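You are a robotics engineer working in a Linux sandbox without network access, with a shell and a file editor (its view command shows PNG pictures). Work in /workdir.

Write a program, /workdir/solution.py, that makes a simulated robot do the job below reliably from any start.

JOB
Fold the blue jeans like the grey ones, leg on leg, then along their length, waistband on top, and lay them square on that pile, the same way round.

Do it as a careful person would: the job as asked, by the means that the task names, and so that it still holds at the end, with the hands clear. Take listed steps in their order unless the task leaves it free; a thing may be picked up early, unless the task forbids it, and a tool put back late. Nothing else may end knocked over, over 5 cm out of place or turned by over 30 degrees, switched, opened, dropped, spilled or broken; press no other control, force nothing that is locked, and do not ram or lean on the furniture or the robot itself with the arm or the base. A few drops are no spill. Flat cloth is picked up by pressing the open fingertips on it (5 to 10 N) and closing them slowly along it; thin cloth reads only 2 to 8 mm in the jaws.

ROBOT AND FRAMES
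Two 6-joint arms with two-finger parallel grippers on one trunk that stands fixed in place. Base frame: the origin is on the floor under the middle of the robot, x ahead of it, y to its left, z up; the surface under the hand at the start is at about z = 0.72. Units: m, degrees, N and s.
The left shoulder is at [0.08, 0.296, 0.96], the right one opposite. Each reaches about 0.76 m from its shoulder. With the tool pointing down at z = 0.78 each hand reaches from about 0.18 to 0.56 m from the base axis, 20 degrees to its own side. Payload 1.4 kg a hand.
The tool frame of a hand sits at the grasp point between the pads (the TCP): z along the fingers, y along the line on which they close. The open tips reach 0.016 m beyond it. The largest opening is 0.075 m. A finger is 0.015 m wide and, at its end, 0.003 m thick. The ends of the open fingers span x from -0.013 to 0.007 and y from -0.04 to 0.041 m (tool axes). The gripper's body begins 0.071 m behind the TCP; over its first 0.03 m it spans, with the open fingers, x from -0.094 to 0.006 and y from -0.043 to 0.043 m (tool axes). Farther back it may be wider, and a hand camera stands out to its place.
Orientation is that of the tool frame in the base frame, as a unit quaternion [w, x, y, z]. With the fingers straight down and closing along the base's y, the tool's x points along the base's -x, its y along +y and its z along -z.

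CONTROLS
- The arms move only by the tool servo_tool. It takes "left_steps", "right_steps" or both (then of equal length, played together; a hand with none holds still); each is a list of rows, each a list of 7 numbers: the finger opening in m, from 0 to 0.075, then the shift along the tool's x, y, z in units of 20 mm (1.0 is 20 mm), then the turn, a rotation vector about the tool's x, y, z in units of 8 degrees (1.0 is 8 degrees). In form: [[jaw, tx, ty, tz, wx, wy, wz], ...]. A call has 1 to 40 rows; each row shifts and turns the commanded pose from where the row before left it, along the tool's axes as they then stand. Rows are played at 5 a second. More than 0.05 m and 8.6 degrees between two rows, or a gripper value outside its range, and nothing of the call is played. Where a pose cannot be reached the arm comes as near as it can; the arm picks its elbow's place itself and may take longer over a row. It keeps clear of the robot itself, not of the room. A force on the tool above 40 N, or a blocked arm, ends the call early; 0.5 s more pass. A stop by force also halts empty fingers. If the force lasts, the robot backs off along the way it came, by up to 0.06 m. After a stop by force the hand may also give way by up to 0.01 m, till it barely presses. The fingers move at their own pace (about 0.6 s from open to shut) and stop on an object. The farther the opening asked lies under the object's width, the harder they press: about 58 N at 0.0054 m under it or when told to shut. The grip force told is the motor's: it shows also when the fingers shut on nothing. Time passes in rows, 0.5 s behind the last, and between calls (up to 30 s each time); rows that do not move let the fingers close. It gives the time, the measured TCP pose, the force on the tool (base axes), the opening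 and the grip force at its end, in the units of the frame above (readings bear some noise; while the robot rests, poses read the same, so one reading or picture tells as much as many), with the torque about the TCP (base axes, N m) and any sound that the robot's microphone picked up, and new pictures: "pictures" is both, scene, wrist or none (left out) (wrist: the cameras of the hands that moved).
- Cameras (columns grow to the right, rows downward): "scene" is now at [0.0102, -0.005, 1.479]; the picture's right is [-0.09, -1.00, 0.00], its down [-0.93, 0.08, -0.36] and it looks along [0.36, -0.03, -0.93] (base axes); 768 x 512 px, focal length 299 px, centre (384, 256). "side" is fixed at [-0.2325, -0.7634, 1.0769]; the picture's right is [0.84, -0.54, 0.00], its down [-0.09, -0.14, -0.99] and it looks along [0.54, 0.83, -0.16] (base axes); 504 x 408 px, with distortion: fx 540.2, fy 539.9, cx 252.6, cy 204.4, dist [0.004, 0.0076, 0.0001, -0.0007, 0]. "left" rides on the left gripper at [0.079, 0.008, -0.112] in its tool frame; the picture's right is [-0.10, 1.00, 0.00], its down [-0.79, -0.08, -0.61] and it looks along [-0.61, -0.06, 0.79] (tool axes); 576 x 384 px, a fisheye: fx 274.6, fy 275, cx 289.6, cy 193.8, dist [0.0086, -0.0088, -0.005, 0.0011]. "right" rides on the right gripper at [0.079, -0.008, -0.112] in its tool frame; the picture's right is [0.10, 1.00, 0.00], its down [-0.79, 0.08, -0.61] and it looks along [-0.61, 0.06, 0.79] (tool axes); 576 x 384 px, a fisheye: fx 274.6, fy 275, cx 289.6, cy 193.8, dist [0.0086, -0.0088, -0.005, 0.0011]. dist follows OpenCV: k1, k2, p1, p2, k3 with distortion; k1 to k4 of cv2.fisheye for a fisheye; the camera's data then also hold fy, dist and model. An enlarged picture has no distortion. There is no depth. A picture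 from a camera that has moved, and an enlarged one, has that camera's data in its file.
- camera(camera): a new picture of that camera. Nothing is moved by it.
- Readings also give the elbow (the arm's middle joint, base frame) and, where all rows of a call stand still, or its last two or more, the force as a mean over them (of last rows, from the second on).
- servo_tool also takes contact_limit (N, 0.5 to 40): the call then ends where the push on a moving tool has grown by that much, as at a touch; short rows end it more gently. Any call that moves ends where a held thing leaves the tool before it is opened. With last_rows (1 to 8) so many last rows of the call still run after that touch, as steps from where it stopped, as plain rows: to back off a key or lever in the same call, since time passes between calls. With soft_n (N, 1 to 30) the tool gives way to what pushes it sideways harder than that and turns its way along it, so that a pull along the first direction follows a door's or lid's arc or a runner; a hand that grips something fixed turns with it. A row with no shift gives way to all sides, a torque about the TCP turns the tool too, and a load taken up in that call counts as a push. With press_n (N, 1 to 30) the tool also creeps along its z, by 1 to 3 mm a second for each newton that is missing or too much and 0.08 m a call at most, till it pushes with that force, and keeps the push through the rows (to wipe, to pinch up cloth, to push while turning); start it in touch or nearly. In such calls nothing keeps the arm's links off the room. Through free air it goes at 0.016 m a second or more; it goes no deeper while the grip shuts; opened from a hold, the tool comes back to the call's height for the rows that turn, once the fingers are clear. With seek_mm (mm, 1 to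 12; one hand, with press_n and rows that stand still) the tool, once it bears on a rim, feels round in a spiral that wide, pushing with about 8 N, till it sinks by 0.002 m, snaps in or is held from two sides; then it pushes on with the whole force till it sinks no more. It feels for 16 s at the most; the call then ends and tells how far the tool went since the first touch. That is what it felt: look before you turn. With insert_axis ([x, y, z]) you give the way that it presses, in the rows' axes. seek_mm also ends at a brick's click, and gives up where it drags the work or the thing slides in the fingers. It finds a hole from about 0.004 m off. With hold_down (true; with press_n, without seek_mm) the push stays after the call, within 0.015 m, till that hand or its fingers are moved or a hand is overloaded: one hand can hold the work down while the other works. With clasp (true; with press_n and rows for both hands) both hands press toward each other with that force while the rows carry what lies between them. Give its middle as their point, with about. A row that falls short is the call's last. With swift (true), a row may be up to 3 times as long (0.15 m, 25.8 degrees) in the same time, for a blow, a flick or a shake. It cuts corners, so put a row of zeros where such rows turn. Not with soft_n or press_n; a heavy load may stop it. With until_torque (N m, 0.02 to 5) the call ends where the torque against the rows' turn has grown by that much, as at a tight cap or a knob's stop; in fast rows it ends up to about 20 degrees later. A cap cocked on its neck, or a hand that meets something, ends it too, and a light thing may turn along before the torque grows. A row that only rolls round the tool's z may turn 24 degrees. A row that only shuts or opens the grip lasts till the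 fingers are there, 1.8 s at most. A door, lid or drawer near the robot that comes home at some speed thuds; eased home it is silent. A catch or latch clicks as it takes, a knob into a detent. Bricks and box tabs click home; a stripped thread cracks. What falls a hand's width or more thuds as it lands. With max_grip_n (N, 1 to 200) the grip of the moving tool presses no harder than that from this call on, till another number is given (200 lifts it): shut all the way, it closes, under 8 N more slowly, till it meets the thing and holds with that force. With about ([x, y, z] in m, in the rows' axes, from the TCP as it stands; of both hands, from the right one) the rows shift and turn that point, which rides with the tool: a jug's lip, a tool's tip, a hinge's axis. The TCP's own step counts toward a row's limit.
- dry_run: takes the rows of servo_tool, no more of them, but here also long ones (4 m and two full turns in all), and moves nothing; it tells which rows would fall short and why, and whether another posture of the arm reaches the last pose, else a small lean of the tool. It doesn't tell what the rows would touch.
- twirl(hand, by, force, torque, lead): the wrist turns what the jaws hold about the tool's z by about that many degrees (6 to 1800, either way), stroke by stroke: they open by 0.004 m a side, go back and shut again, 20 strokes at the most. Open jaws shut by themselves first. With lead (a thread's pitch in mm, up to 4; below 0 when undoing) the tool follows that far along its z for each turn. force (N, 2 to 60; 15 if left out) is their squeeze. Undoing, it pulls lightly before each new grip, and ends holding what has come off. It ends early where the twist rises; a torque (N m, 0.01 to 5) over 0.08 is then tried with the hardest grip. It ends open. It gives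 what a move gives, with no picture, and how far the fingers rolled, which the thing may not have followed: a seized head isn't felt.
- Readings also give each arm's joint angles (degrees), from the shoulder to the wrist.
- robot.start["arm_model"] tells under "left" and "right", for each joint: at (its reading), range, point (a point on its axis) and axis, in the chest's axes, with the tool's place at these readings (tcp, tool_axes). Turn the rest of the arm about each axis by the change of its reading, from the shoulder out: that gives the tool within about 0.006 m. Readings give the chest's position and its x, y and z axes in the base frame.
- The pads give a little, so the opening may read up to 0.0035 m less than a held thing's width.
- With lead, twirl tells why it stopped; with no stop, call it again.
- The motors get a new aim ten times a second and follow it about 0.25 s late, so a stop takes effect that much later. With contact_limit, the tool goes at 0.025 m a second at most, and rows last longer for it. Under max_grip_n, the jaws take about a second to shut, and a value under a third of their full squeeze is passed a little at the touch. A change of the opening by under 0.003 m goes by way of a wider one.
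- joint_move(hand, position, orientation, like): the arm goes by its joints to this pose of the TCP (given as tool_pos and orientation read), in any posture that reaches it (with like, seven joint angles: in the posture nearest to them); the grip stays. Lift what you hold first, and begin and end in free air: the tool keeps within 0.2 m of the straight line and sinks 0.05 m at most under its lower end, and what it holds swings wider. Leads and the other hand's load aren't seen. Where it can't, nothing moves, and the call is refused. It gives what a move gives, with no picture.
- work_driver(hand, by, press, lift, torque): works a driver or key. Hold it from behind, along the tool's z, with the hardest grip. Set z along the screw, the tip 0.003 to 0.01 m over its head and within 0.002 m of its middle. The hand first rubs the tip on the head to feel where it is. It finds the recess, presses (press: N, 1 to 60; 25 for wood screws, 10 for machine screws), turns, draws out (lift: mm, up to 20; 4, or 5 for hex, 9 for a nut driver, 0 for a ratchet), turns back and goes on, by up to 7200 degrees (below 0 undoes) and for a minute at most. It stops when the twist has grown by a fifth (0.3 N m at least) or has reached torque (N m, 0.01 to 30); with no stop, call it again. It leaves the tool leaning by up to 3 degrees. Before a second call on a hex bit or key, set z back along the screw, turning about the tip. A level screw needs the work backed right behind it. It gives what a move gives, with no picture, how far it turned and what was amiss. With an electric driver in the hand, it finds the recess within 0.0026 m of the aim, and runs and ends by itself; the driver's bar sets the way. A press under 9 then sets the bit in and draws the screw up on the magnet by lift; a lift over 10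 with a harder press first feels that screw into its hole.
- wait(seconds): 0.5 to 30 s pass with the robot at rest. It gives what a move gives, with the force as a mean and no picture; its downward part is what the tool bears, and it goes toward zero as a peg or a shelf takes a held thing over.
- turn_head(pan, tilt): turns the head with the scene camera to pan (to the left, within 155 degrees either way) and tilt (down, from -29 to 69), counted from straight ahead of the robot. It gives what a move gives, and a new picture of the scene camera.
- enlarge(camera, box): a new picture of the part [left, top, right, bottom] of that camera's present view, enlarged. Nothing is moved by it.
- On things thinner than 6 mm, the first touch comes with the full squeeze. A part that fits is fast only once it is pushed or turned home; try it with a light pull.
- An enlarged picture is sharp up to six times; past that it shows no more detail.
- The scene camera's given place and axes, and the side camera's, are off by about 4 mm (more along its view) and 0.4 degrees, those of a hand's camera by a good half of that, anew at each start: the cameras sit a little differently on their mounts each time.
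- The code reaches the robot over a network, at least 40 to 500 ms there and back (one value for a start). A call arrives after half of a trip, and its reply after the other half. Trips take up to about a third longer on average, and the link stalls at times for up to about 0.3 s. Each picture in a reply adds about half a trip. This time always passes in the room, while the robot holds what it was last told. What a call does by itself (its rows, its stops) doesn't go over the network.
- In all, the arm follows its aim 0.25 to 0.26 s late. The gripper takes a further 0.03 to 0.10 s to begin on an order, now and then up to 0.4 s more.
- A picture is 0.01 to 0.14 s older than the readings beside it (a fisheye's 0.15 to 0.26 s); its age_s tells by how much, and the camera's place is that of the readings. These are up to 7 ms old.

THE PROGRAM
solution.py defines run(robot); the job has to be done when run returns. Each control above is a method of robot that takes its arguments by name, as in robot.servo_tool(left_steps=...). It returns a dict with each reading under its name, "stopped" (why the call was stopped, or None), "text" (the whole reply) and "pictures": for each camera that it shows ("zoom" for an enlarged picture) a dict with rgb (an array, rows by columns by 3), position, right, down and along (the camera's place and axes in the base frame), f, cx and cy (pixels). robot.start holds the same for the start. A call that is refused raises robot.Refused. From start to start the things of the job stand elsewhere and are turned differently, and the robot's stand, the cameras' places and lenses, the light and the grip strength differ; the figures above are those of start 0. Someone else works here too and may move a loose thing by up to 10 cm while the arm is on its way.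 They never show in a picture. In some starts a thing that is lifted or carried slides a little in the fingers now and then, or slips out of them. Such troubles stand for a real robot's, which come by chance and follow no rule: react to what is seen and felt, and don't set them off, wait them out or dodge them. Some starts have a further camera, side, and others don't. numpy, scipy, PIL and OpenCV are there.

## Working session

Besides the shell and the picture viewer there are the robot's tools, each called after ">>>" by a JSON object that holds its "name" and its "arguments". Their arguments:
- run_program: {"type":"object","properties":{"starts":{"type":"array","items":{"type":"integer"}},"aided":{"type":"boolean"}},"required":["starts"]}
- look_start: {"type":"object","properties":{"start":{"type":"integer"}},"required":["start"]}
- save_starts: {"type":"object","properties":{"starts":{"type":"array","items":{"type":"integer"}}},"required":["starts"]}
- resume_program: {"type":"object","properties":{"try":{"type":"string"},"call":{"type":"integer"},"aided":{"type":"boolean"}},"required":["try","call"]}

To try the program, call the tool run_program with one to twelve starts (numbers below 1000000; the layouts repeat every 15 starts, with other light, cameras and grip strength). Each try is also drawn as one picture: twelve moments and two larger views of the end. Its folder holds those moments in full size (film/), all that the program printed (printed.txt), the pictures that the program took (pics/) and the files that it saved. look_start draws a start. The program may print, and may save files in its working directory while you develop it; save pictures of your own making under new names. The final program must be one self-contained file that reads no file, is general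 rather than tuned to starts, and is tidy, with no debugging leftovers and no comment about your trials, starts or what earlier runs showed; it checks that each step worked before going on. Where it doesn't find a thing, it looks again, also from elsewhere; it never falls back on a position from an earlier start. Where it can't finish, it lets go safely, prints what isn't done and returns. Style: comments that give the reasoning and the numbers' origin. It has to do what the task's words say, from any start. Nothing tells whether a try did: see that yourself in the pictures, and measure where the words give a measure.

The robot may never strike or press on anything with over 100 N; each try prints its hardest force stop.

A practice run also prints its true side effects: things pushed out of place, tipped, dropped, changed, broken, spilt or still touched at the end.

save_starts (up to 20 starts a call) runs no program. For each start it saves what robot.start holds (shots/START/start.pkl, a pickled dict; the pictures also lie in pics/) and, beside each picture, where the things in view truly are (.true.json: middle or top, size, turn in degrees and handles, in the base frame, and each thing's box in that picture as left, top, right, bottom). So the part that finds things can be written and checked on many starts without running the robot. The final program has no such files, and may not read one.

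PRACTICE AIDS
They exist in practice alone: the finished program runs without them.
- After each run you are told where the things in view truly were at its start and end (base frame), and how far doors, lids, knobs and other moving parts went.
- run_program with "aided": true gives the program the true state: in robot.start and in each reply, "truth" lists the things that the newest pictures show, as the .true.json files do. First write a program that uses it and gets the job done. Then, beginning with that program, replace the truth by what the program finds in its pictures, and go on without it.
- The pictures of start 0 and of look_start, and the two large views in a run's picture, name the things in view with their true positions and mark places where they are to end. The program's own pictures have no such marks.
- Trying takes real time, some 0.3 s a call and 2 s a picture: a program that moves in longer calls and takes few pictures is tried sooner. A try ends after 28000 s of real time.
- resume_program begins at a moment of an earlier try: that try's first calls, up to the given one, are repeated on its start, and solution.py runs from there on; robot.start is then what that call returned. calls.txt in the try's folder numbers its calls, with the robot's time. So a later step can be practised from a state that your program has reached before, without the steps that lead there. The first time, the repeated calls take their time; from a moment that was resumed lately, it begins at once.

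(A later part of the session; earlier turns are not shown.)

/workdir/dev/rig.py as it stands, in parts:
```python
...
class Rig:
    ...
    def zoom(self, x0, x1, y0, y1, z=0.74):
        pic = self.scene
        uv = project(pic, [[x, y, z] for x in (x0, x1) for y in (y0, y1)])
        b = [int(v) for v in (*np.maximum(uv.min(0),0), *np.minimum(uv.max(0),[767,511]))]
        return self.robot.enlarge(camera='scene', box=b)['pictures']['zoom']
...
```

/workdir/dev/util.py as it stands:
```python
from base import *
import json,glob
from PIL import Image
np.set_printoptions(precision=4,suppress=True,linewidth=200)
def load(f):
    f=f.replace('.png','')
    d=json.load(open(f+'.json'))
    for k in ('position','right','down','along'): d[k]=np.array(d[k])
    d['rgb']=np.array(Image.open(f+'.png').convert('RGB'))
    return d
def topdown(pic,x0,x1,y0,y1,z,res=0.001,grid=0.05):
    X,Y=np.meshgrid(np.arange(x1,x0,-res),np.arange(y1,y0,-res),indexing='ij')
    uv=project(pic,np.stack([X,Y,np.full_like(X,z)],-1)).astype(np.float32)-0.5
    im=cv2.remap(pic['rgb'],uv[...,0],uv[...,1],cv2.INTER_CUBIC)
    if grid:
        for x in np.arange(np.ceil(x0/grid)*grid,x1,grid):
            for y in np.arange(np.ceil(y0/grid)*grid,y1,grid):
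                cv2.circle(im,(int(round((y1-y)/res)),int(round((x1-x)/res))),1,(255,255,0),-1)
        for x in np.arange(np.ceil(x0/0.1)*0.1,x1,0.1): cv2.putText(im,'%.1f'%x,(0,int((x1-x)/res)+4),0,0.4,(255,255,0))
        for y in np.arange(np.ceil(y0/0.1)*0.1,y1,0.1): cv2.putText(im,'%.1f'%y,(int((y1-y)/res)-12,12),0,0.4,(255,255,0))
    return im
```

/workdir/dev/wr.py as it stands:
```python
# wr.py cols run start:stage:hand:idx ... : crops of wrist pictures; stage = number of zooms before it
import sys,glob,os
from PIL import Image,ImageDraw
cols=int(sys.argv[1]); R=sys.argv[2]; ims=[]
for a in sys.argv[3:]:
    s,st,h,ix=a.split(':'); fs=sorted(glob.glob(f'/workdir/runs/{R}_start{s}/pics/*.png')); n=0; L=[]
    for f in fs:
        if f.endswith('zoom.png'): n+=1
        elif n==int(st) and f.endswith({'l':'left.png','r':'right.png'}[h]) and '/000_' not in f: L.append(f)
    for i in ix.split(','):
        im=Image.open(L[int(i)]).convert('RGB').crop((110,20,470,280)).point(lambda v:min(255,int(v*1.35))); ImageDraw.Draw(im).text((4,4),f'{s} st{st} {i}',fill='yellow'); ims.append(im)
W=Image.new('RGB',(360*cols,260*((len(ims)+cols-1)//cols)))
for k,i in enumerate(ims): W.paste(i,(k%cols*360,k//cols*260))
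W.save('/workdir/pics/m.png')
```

```bash
cd /workdir/dev; python3 grid.py 022 1 2 0.0012 0.14 0.39; for s in 0 1 3 4 5 6 9 10 11 12 13 14; do echo "== $s" $(grep -E "MISS|GAVE|TEXT|stopped" ../runs/022_start$s/log.txt | cut -c1-120); done
```

```text
== 0 MISS ['right']
== 1 TEXT ["right hand out of reach, approached as far as the arm can: row 1 (row 1: the arm would meet the robot's body; MISS ['right'] TEXT ['stopped in row 4 (right hand): the held thing left the tool; the commanded pose is now the measured one'] MISS ['right']
== 3
== 4 MISS ['left'] TEXT ['stopped in row 5 (right hand): the force on the tool passed its limit at 40 N (the readings are from after the MISS ['right']
== 5 MISS ['left'] TEXT ['stopped in row 4 (right hand): the force on the tool passed its limit at 40 N (the readings are from after the settle stopped stopped in row 4 (right hand): the force on the tool passed its limit at 40 N (the readings are from af TEXT ['stopped in row 7 (right hand): the force on the tool passed its limit at 40 N (the readings are from after the MISS ['right'] TEXT ['stopped in row 8 (right hand): the force on the tool passed its limit at 40 N (the readings are from after the TEXT ['stopped in row 4 (right hand): the held thing left the tool; the commanded pose is now the measured one']
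== 6 MISS ['left'] TEXT ['stopped in row 9 (right hand): the force on the tool passed its limit at 40 N (the readings are from after the MISS ['right'] TEXT ['stopped in row 5 (right hand): the force on the tool passed its limit at 40 N (the readings are from after the MISS ['right'] MISS ['right'] TEXT ['stopped in row 7 (right hand): the force on the tool passed its limit at 40 N (the readings are from after the
== 9 TEXT ['stopped in row 12 (right hand): the held thing left the tool; the commanded pose is now the measured one'] MISS ['left'] TEXT ['stopped in row 3 (right hand): the held thing left the tool; the commanded pose is now the measured one'] TEXT ['stopped in row 2 (right hand): the held thing left the tool; the commanded pose is now the measured one'] settle stopped stopped in row 2 (right hand): the held thing left the tool; the commanded pose is now the measured one TEXT ['stopped in row 3 (right hand): the held thing left the tool; the commanded pose is now the measured one'] TEXT ['stopped in row 2 (right hand): the held thing left the tool; the commanded pose is now the measured one'] settle stopped stopped in row 2 (right hand): the held thing left the tool; the commanded pose is now the measured one TEXT ['stopped in row 2 (right hand): the held thing left the tool; the commanded pose is now the measured one'] settle stopped stopped in row 2 (right hand): the held thing left the tool; the commanded pose is now the measured one MISS ['left'] TEXT ['stopped in row 18 (right hand): the held thing left the tool; the commanded pose is now the measured one'] w [0.0051 0.0031] stopped in row 18 (right hand): the held thing left the tool; the commanded pose is now the measured TEXT ['stopped in row 4 (right hand): the held thing left the tool; the commanded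 pose is now the measured one'] MISS ['right'] TEXT ['stopped in row 4 (right hand): the held thing left the tool; the commanded pose is now the measured one'] MISS ['right'] TEXT ['stopped in row 4 (right hand): the held thing left the tool; the commanded pose is now the measured one'] MISS ['right']
== 10 TEXT ['stopped in row 12 (right hand): the held thing left the tool; the commanded pose is now the measured one'] MISS ['left'] TEXT ['stopped in row 11 (left hand): the held thing left the tool; the commanded pose is now the measured one'] TEXT ['stopped in row 1 (left hand): the held thing left the tool; the commanded pose is now the measured one'] MISS ['right'] TEXT ['stopped in row 4 (right hand): the held thing left the tool; the commanded pose is now the measured one'] MISS ['right'] TEXT ['stopped in row 12 (right hand): the held thing left the tool; the commanded pose is now the measured one']
== 11 MISS ['left'] TEXT ["right hand out of reach, approached as far as the arm can: row 21 (row 21: the arm would meet the robot's body TEXT ["right hand out of reach, approached as far as the arm can: row 1 (row 1: the arm would meet the robot's body; TEXT ["right hand out of reach, approached as far as the arm can: row 1 (row 1: the arm would meet the robot's body; TEXT ['stopped in row 4 (right hand): the held thing left the tool; the commanded pose is now the measured one'] MISS ['right'] TEXT ['stopped in row 4 (right hand): the held thing left the tool; the commanded pose is now the measured one'] MISS ['right']
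== 12 TEXT ['stopped in row 12 (right hand): the held thing left the tool; the commanded pose is now the measured one'] TEXT ["right hand out of reach, approached as far as the arm can: row 3 (row 3: the arm would meet the robot's body; TEXT ["right hand out of reach, approached as far as the arm can: row 2 (row 2: the arm would meet the robot's body; TEXT ["right hand out of reach, approached as far as the arm can: row 1 (row 1: the arm would meet the robot's body; MISS ['right'] TEXT ["right hand out of reach, approached as far as the arm can: row 4 (row 4: the arm would meet the robot's body; TEXT ["right hand out of reach, approached as far as the arm can: row 1 (row 1: the arm would meet the robot's body; MISS ['right'] TEXT ["right hand out of reach, approached as far as the arm can: row 3 (row 3: the arm would meet the robot's body; TEXT ["right hand out of reach, approached as far as the arm can: row 1 (row 1: the arm would meet the robot's body; MISS ['right'] TEXT ["right hand out of reach, approached as far as the arm can: row 3 (row 3: the arm would meet the robot's body; TEXT ["right hand out of reach, approached as far as the arm can: row 3 (row 3: the arm would meet the robot's body; TEXT ["right hand out of reach, approached as far as the arm can: row 3 (row 3: the arm would meet the robot's body; TEXT ['stopped in row 2 (right hand): the force on the tool passed its limit at 40 N (the readings are from after the MISS ['right'] GAVE UP no grip
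== 13
== 14 MISS ['left']
```

View /workdir/pics/m.png

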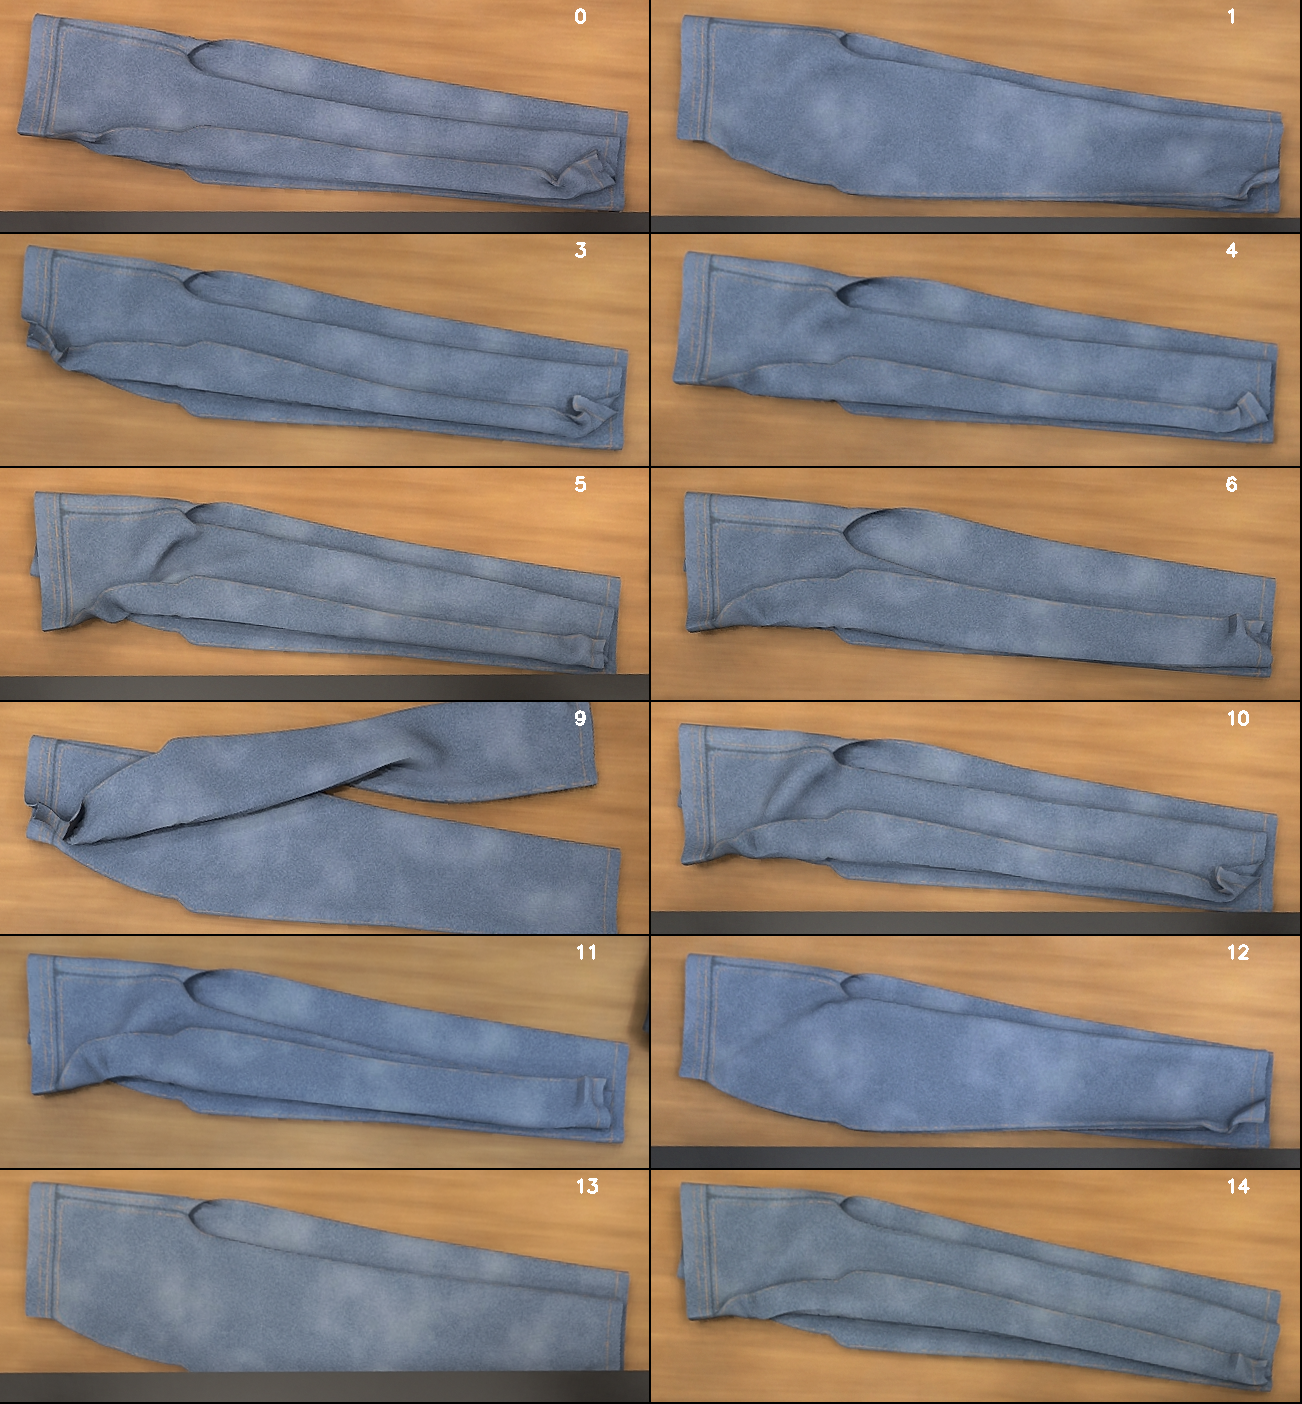

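```bash
cd /workdir/dev; python3 - <<'E'
import glob
from PIL import Image,ImageDraw
ims=[]
for s in (1,12,13,3,0,5):
    f=sorted(glob.glob(f'/workdir/runs/022_start{s}/pics/*zoom.png'))[0]
    im=Image.open(f).convert('RGB'); im=im.resize((700,int(700*im.height/im.width))).point(lambda v:min(255,int(v*1.3))); im=im.crop((0,im.height//4,700,im.height//4+330)); ImageDraw.Draw(im).text((4,4),str(s),fill='yellow'); ims.append(im)
W=Image.new('RGB',(1400,990))
for k,i in enumerate(ims): W.paste(i,(k%2*700,k//2*330))
W.save('/workdir/pics/m.png')
E
ls ../runs/022_start*/pics/000_side.png
```

```text
../runs/022_start0/pics/000_side.png
../runs/022_start1/pics/000_side.png
../runs/022_start10/pics/000_side.png
../runs/022_start11/pics/000_side.png
../runs/022_start12/pics/000_side.png
../runs/022_start13/pics/000_side.png
../runs/022_start14/pics/000_side.png
../runs/022_start3/pics/000_side.png
../runs/022_start4/pics/000_side.png
../runs/022_start5/pics/000_side.png
../runs/022_start6/pics/000_side.png
../runs/022_start9/pics/000_side.png
```

View /workdir/pics/m.png

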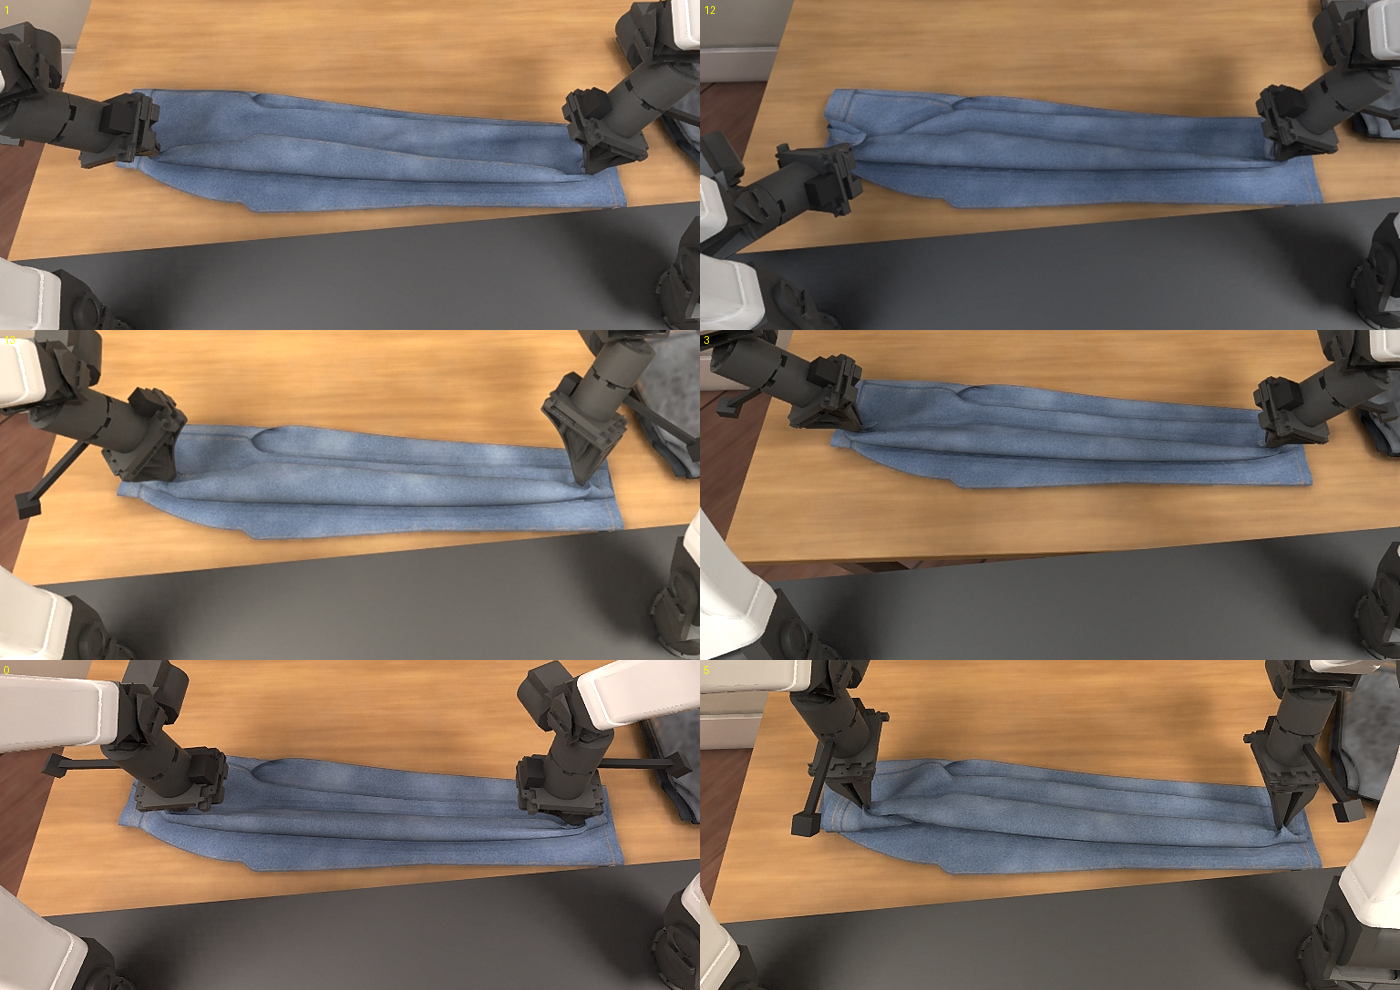

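```bash
cd /workdir/dev; python3 grid.py 017 -1 3 0.0018 0.23 0.41; for s in 0 1 3 4 5 6 8 9 10 11 12 13; do echo $s $(grep -E "^  w" ../runs/017_start$s/log.txt | tail -1); done
```

```text
0 w [0.0004 0.005 ]
1 w [0. 0.0049]
3 w [0.0018 0.0079]
4 w [0.0029 0.0028]
5 w [0.0028 0. ]
6 w [0.0035 0. ]
8 w [0. 0.003]
9 w [0.0001 0.002 ]
10 w [0.003 0.0045]
11 w [0.0015 0.0035]
12 w [0.002 0.0054]
13 w [0. 0.0034]
```

View /workdir/pics/m.png

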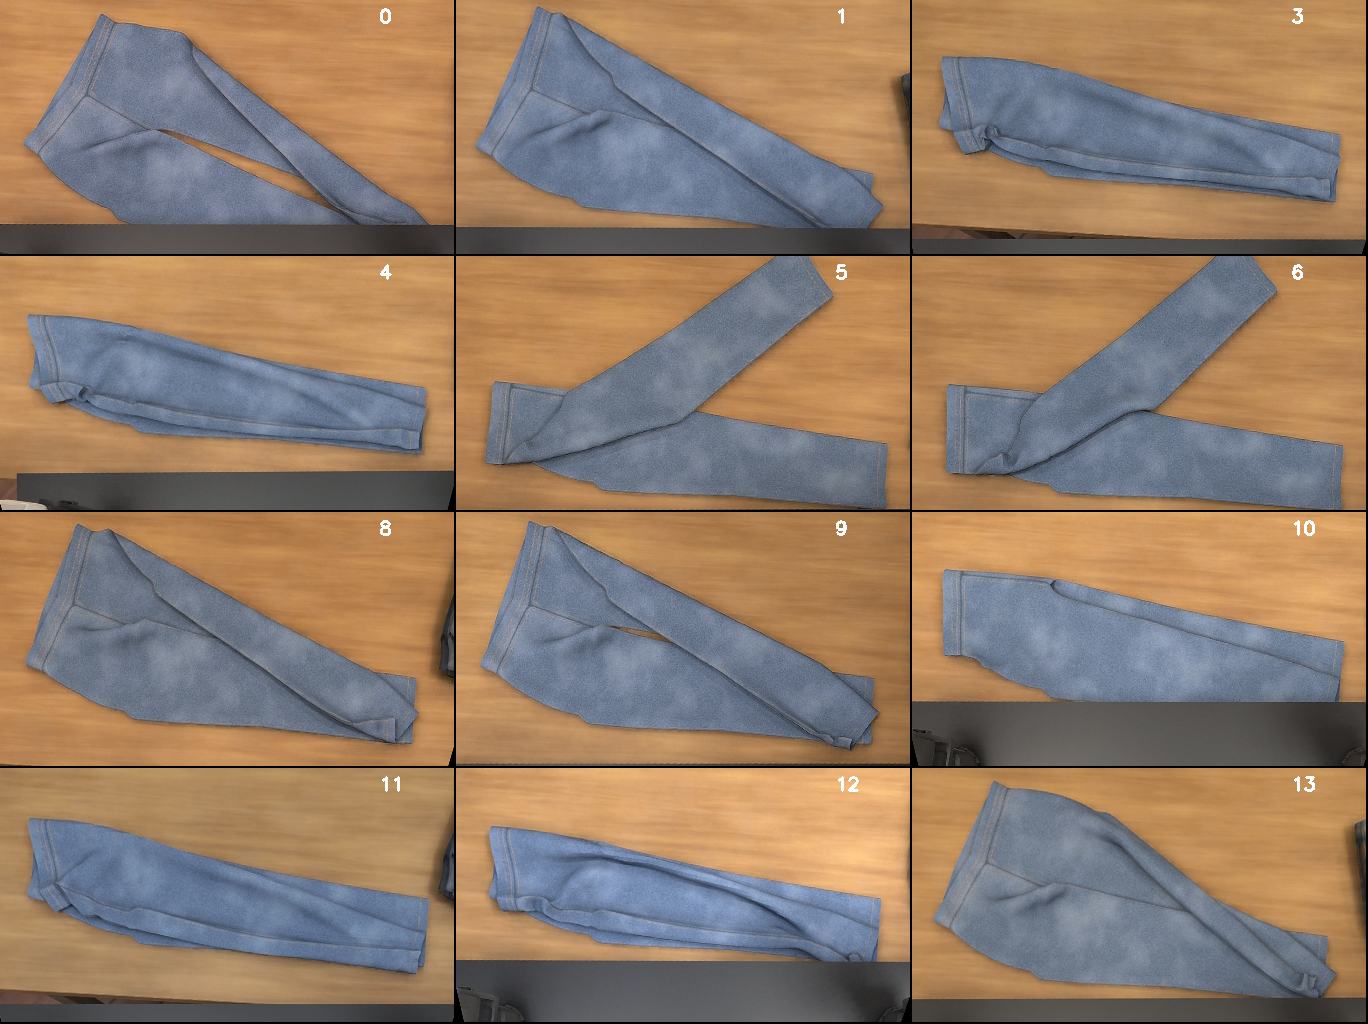

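```bash
cd /workdir/dev; for s in 0 3 4 13 14 1; do echo "== $s"; sed -n '/^hems 0/,$p' ../runs/022_start$s/log.txt | grep -E "settle|  w|TEXT" | sed "s/\['right'\]//; s/side 0.000//" | cut -c1-110; done;  python3 wr.py 4 022 0:2:r:1,2,-4,-3 3:2:r:-4,-3,-2,-1 13:2:r:-4,-3 14:2:r:-4,-3 1:2:r:1,2,-4,-3
```

```text
== 0
  settle r edge 0.000  F [-2.1  0.9 12.3] tq -0.25 err [-6.  2. -4.] z 0.723 lean 18
  w  [0.0017] [58.5]
  w  [0.0017] [58.2]
  settle r edge -0.005  F [0.  1.6 8.9] tq -0.10 err [-9.  2. -6.] z 0.722 lean 16
  settle r edge -0.004  F [ 0.6 -0.6  9.7] tq -0.11 err [-6.  0. -6.] z 0.722 lean 16
  w  [0.0065] [17.4]
  w  [0.0029] [58.1]
== 3
  settle r edge 0.002  F [ 0.1 -0.5 10.2] tq -0.19 err [-5. -0. -2.] z 0.723 lean 10
  w  [0.0063] [28.]
  w  [0.0053] [22.3]
== 4
  settle r edge 0.003  F [ 1.8 -1.6 12.3] tq -0.29 err [-6. -2. -6.] z 0.722 lean 14
   TEXT ['stopped in row 5 (right hand): the force on the tool passed its limit at 40 N (the readings are from
  w  [0.0294] [0.1]
  w  [0.0027] [0.]
  settle r edge 0.005  F [-0.9  1.7 10.4] tq -0.19 err [-6. -2. -7.] z 0.720 lean 12
  settle r edge 0.001  F [ 0.1  1.  11. ] tq -0.20 err [-5. -2. -7.] z 0.720 lean 12
  w  [0.0085] [12.9]
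  w  [0.0043] [16.1]
== 13
  settle r edge 0.007  F [ 1.1 -1.7  7.3] tq -0.09 err [-4. -1. -5.] z 0.719 lean 13
  settle r edge 0.004  F [0.5 0.3 5.9] tq -0.06 err [-5. -1. -5.] z 0.719 lean 13
  settle r edge 0.001  F [0.1 1.2 5.5] tq -0.09 err [-4. -2. -5.] z 0.720 lean 13
  w  [0.0048] [13.1]
  w  [0.0048] [13.1]
== 14
  settle r edge -0.001  F [ 1.5  1.  10.3] tq -0.27 err [-4.  1. -3.] z 0.724 lean 15
  w  [0.005] [18.6]
  w  [0.0042] [12.4]
== 1
  settle r edge -0.000  F [-0.1 -0.7  9.3] tq -0.18 err [-9.  2. -9.] z 0.723 lean 27
   TEXT ["right hand out of reach, approached as far as the arm can: row 1 (row 1: the arm would meet the robo
  w  [0.05] [0.]
  w  [0.0022] [0.1]
  settle r edge 0.003  F [ 1.2  1.9 17.3] tq -0.36 err [ -6.   0. -11.] z 0.720 lean 24
  w  [0.0038] [18.6]
   TEXT ['stopped in row 4 (right hand): the held thing left the tool; the commanded pose is now the measured 
  w  [0.0037] [0.4]
  settle r edge 0.001  F [ 0.5  2.2 11.7] tq -0.20 err [-12.  -0. -12.] z 0.719 lean 22
  w  [0.0059] [25.2]
  w  [0.0049] [11.9]
```

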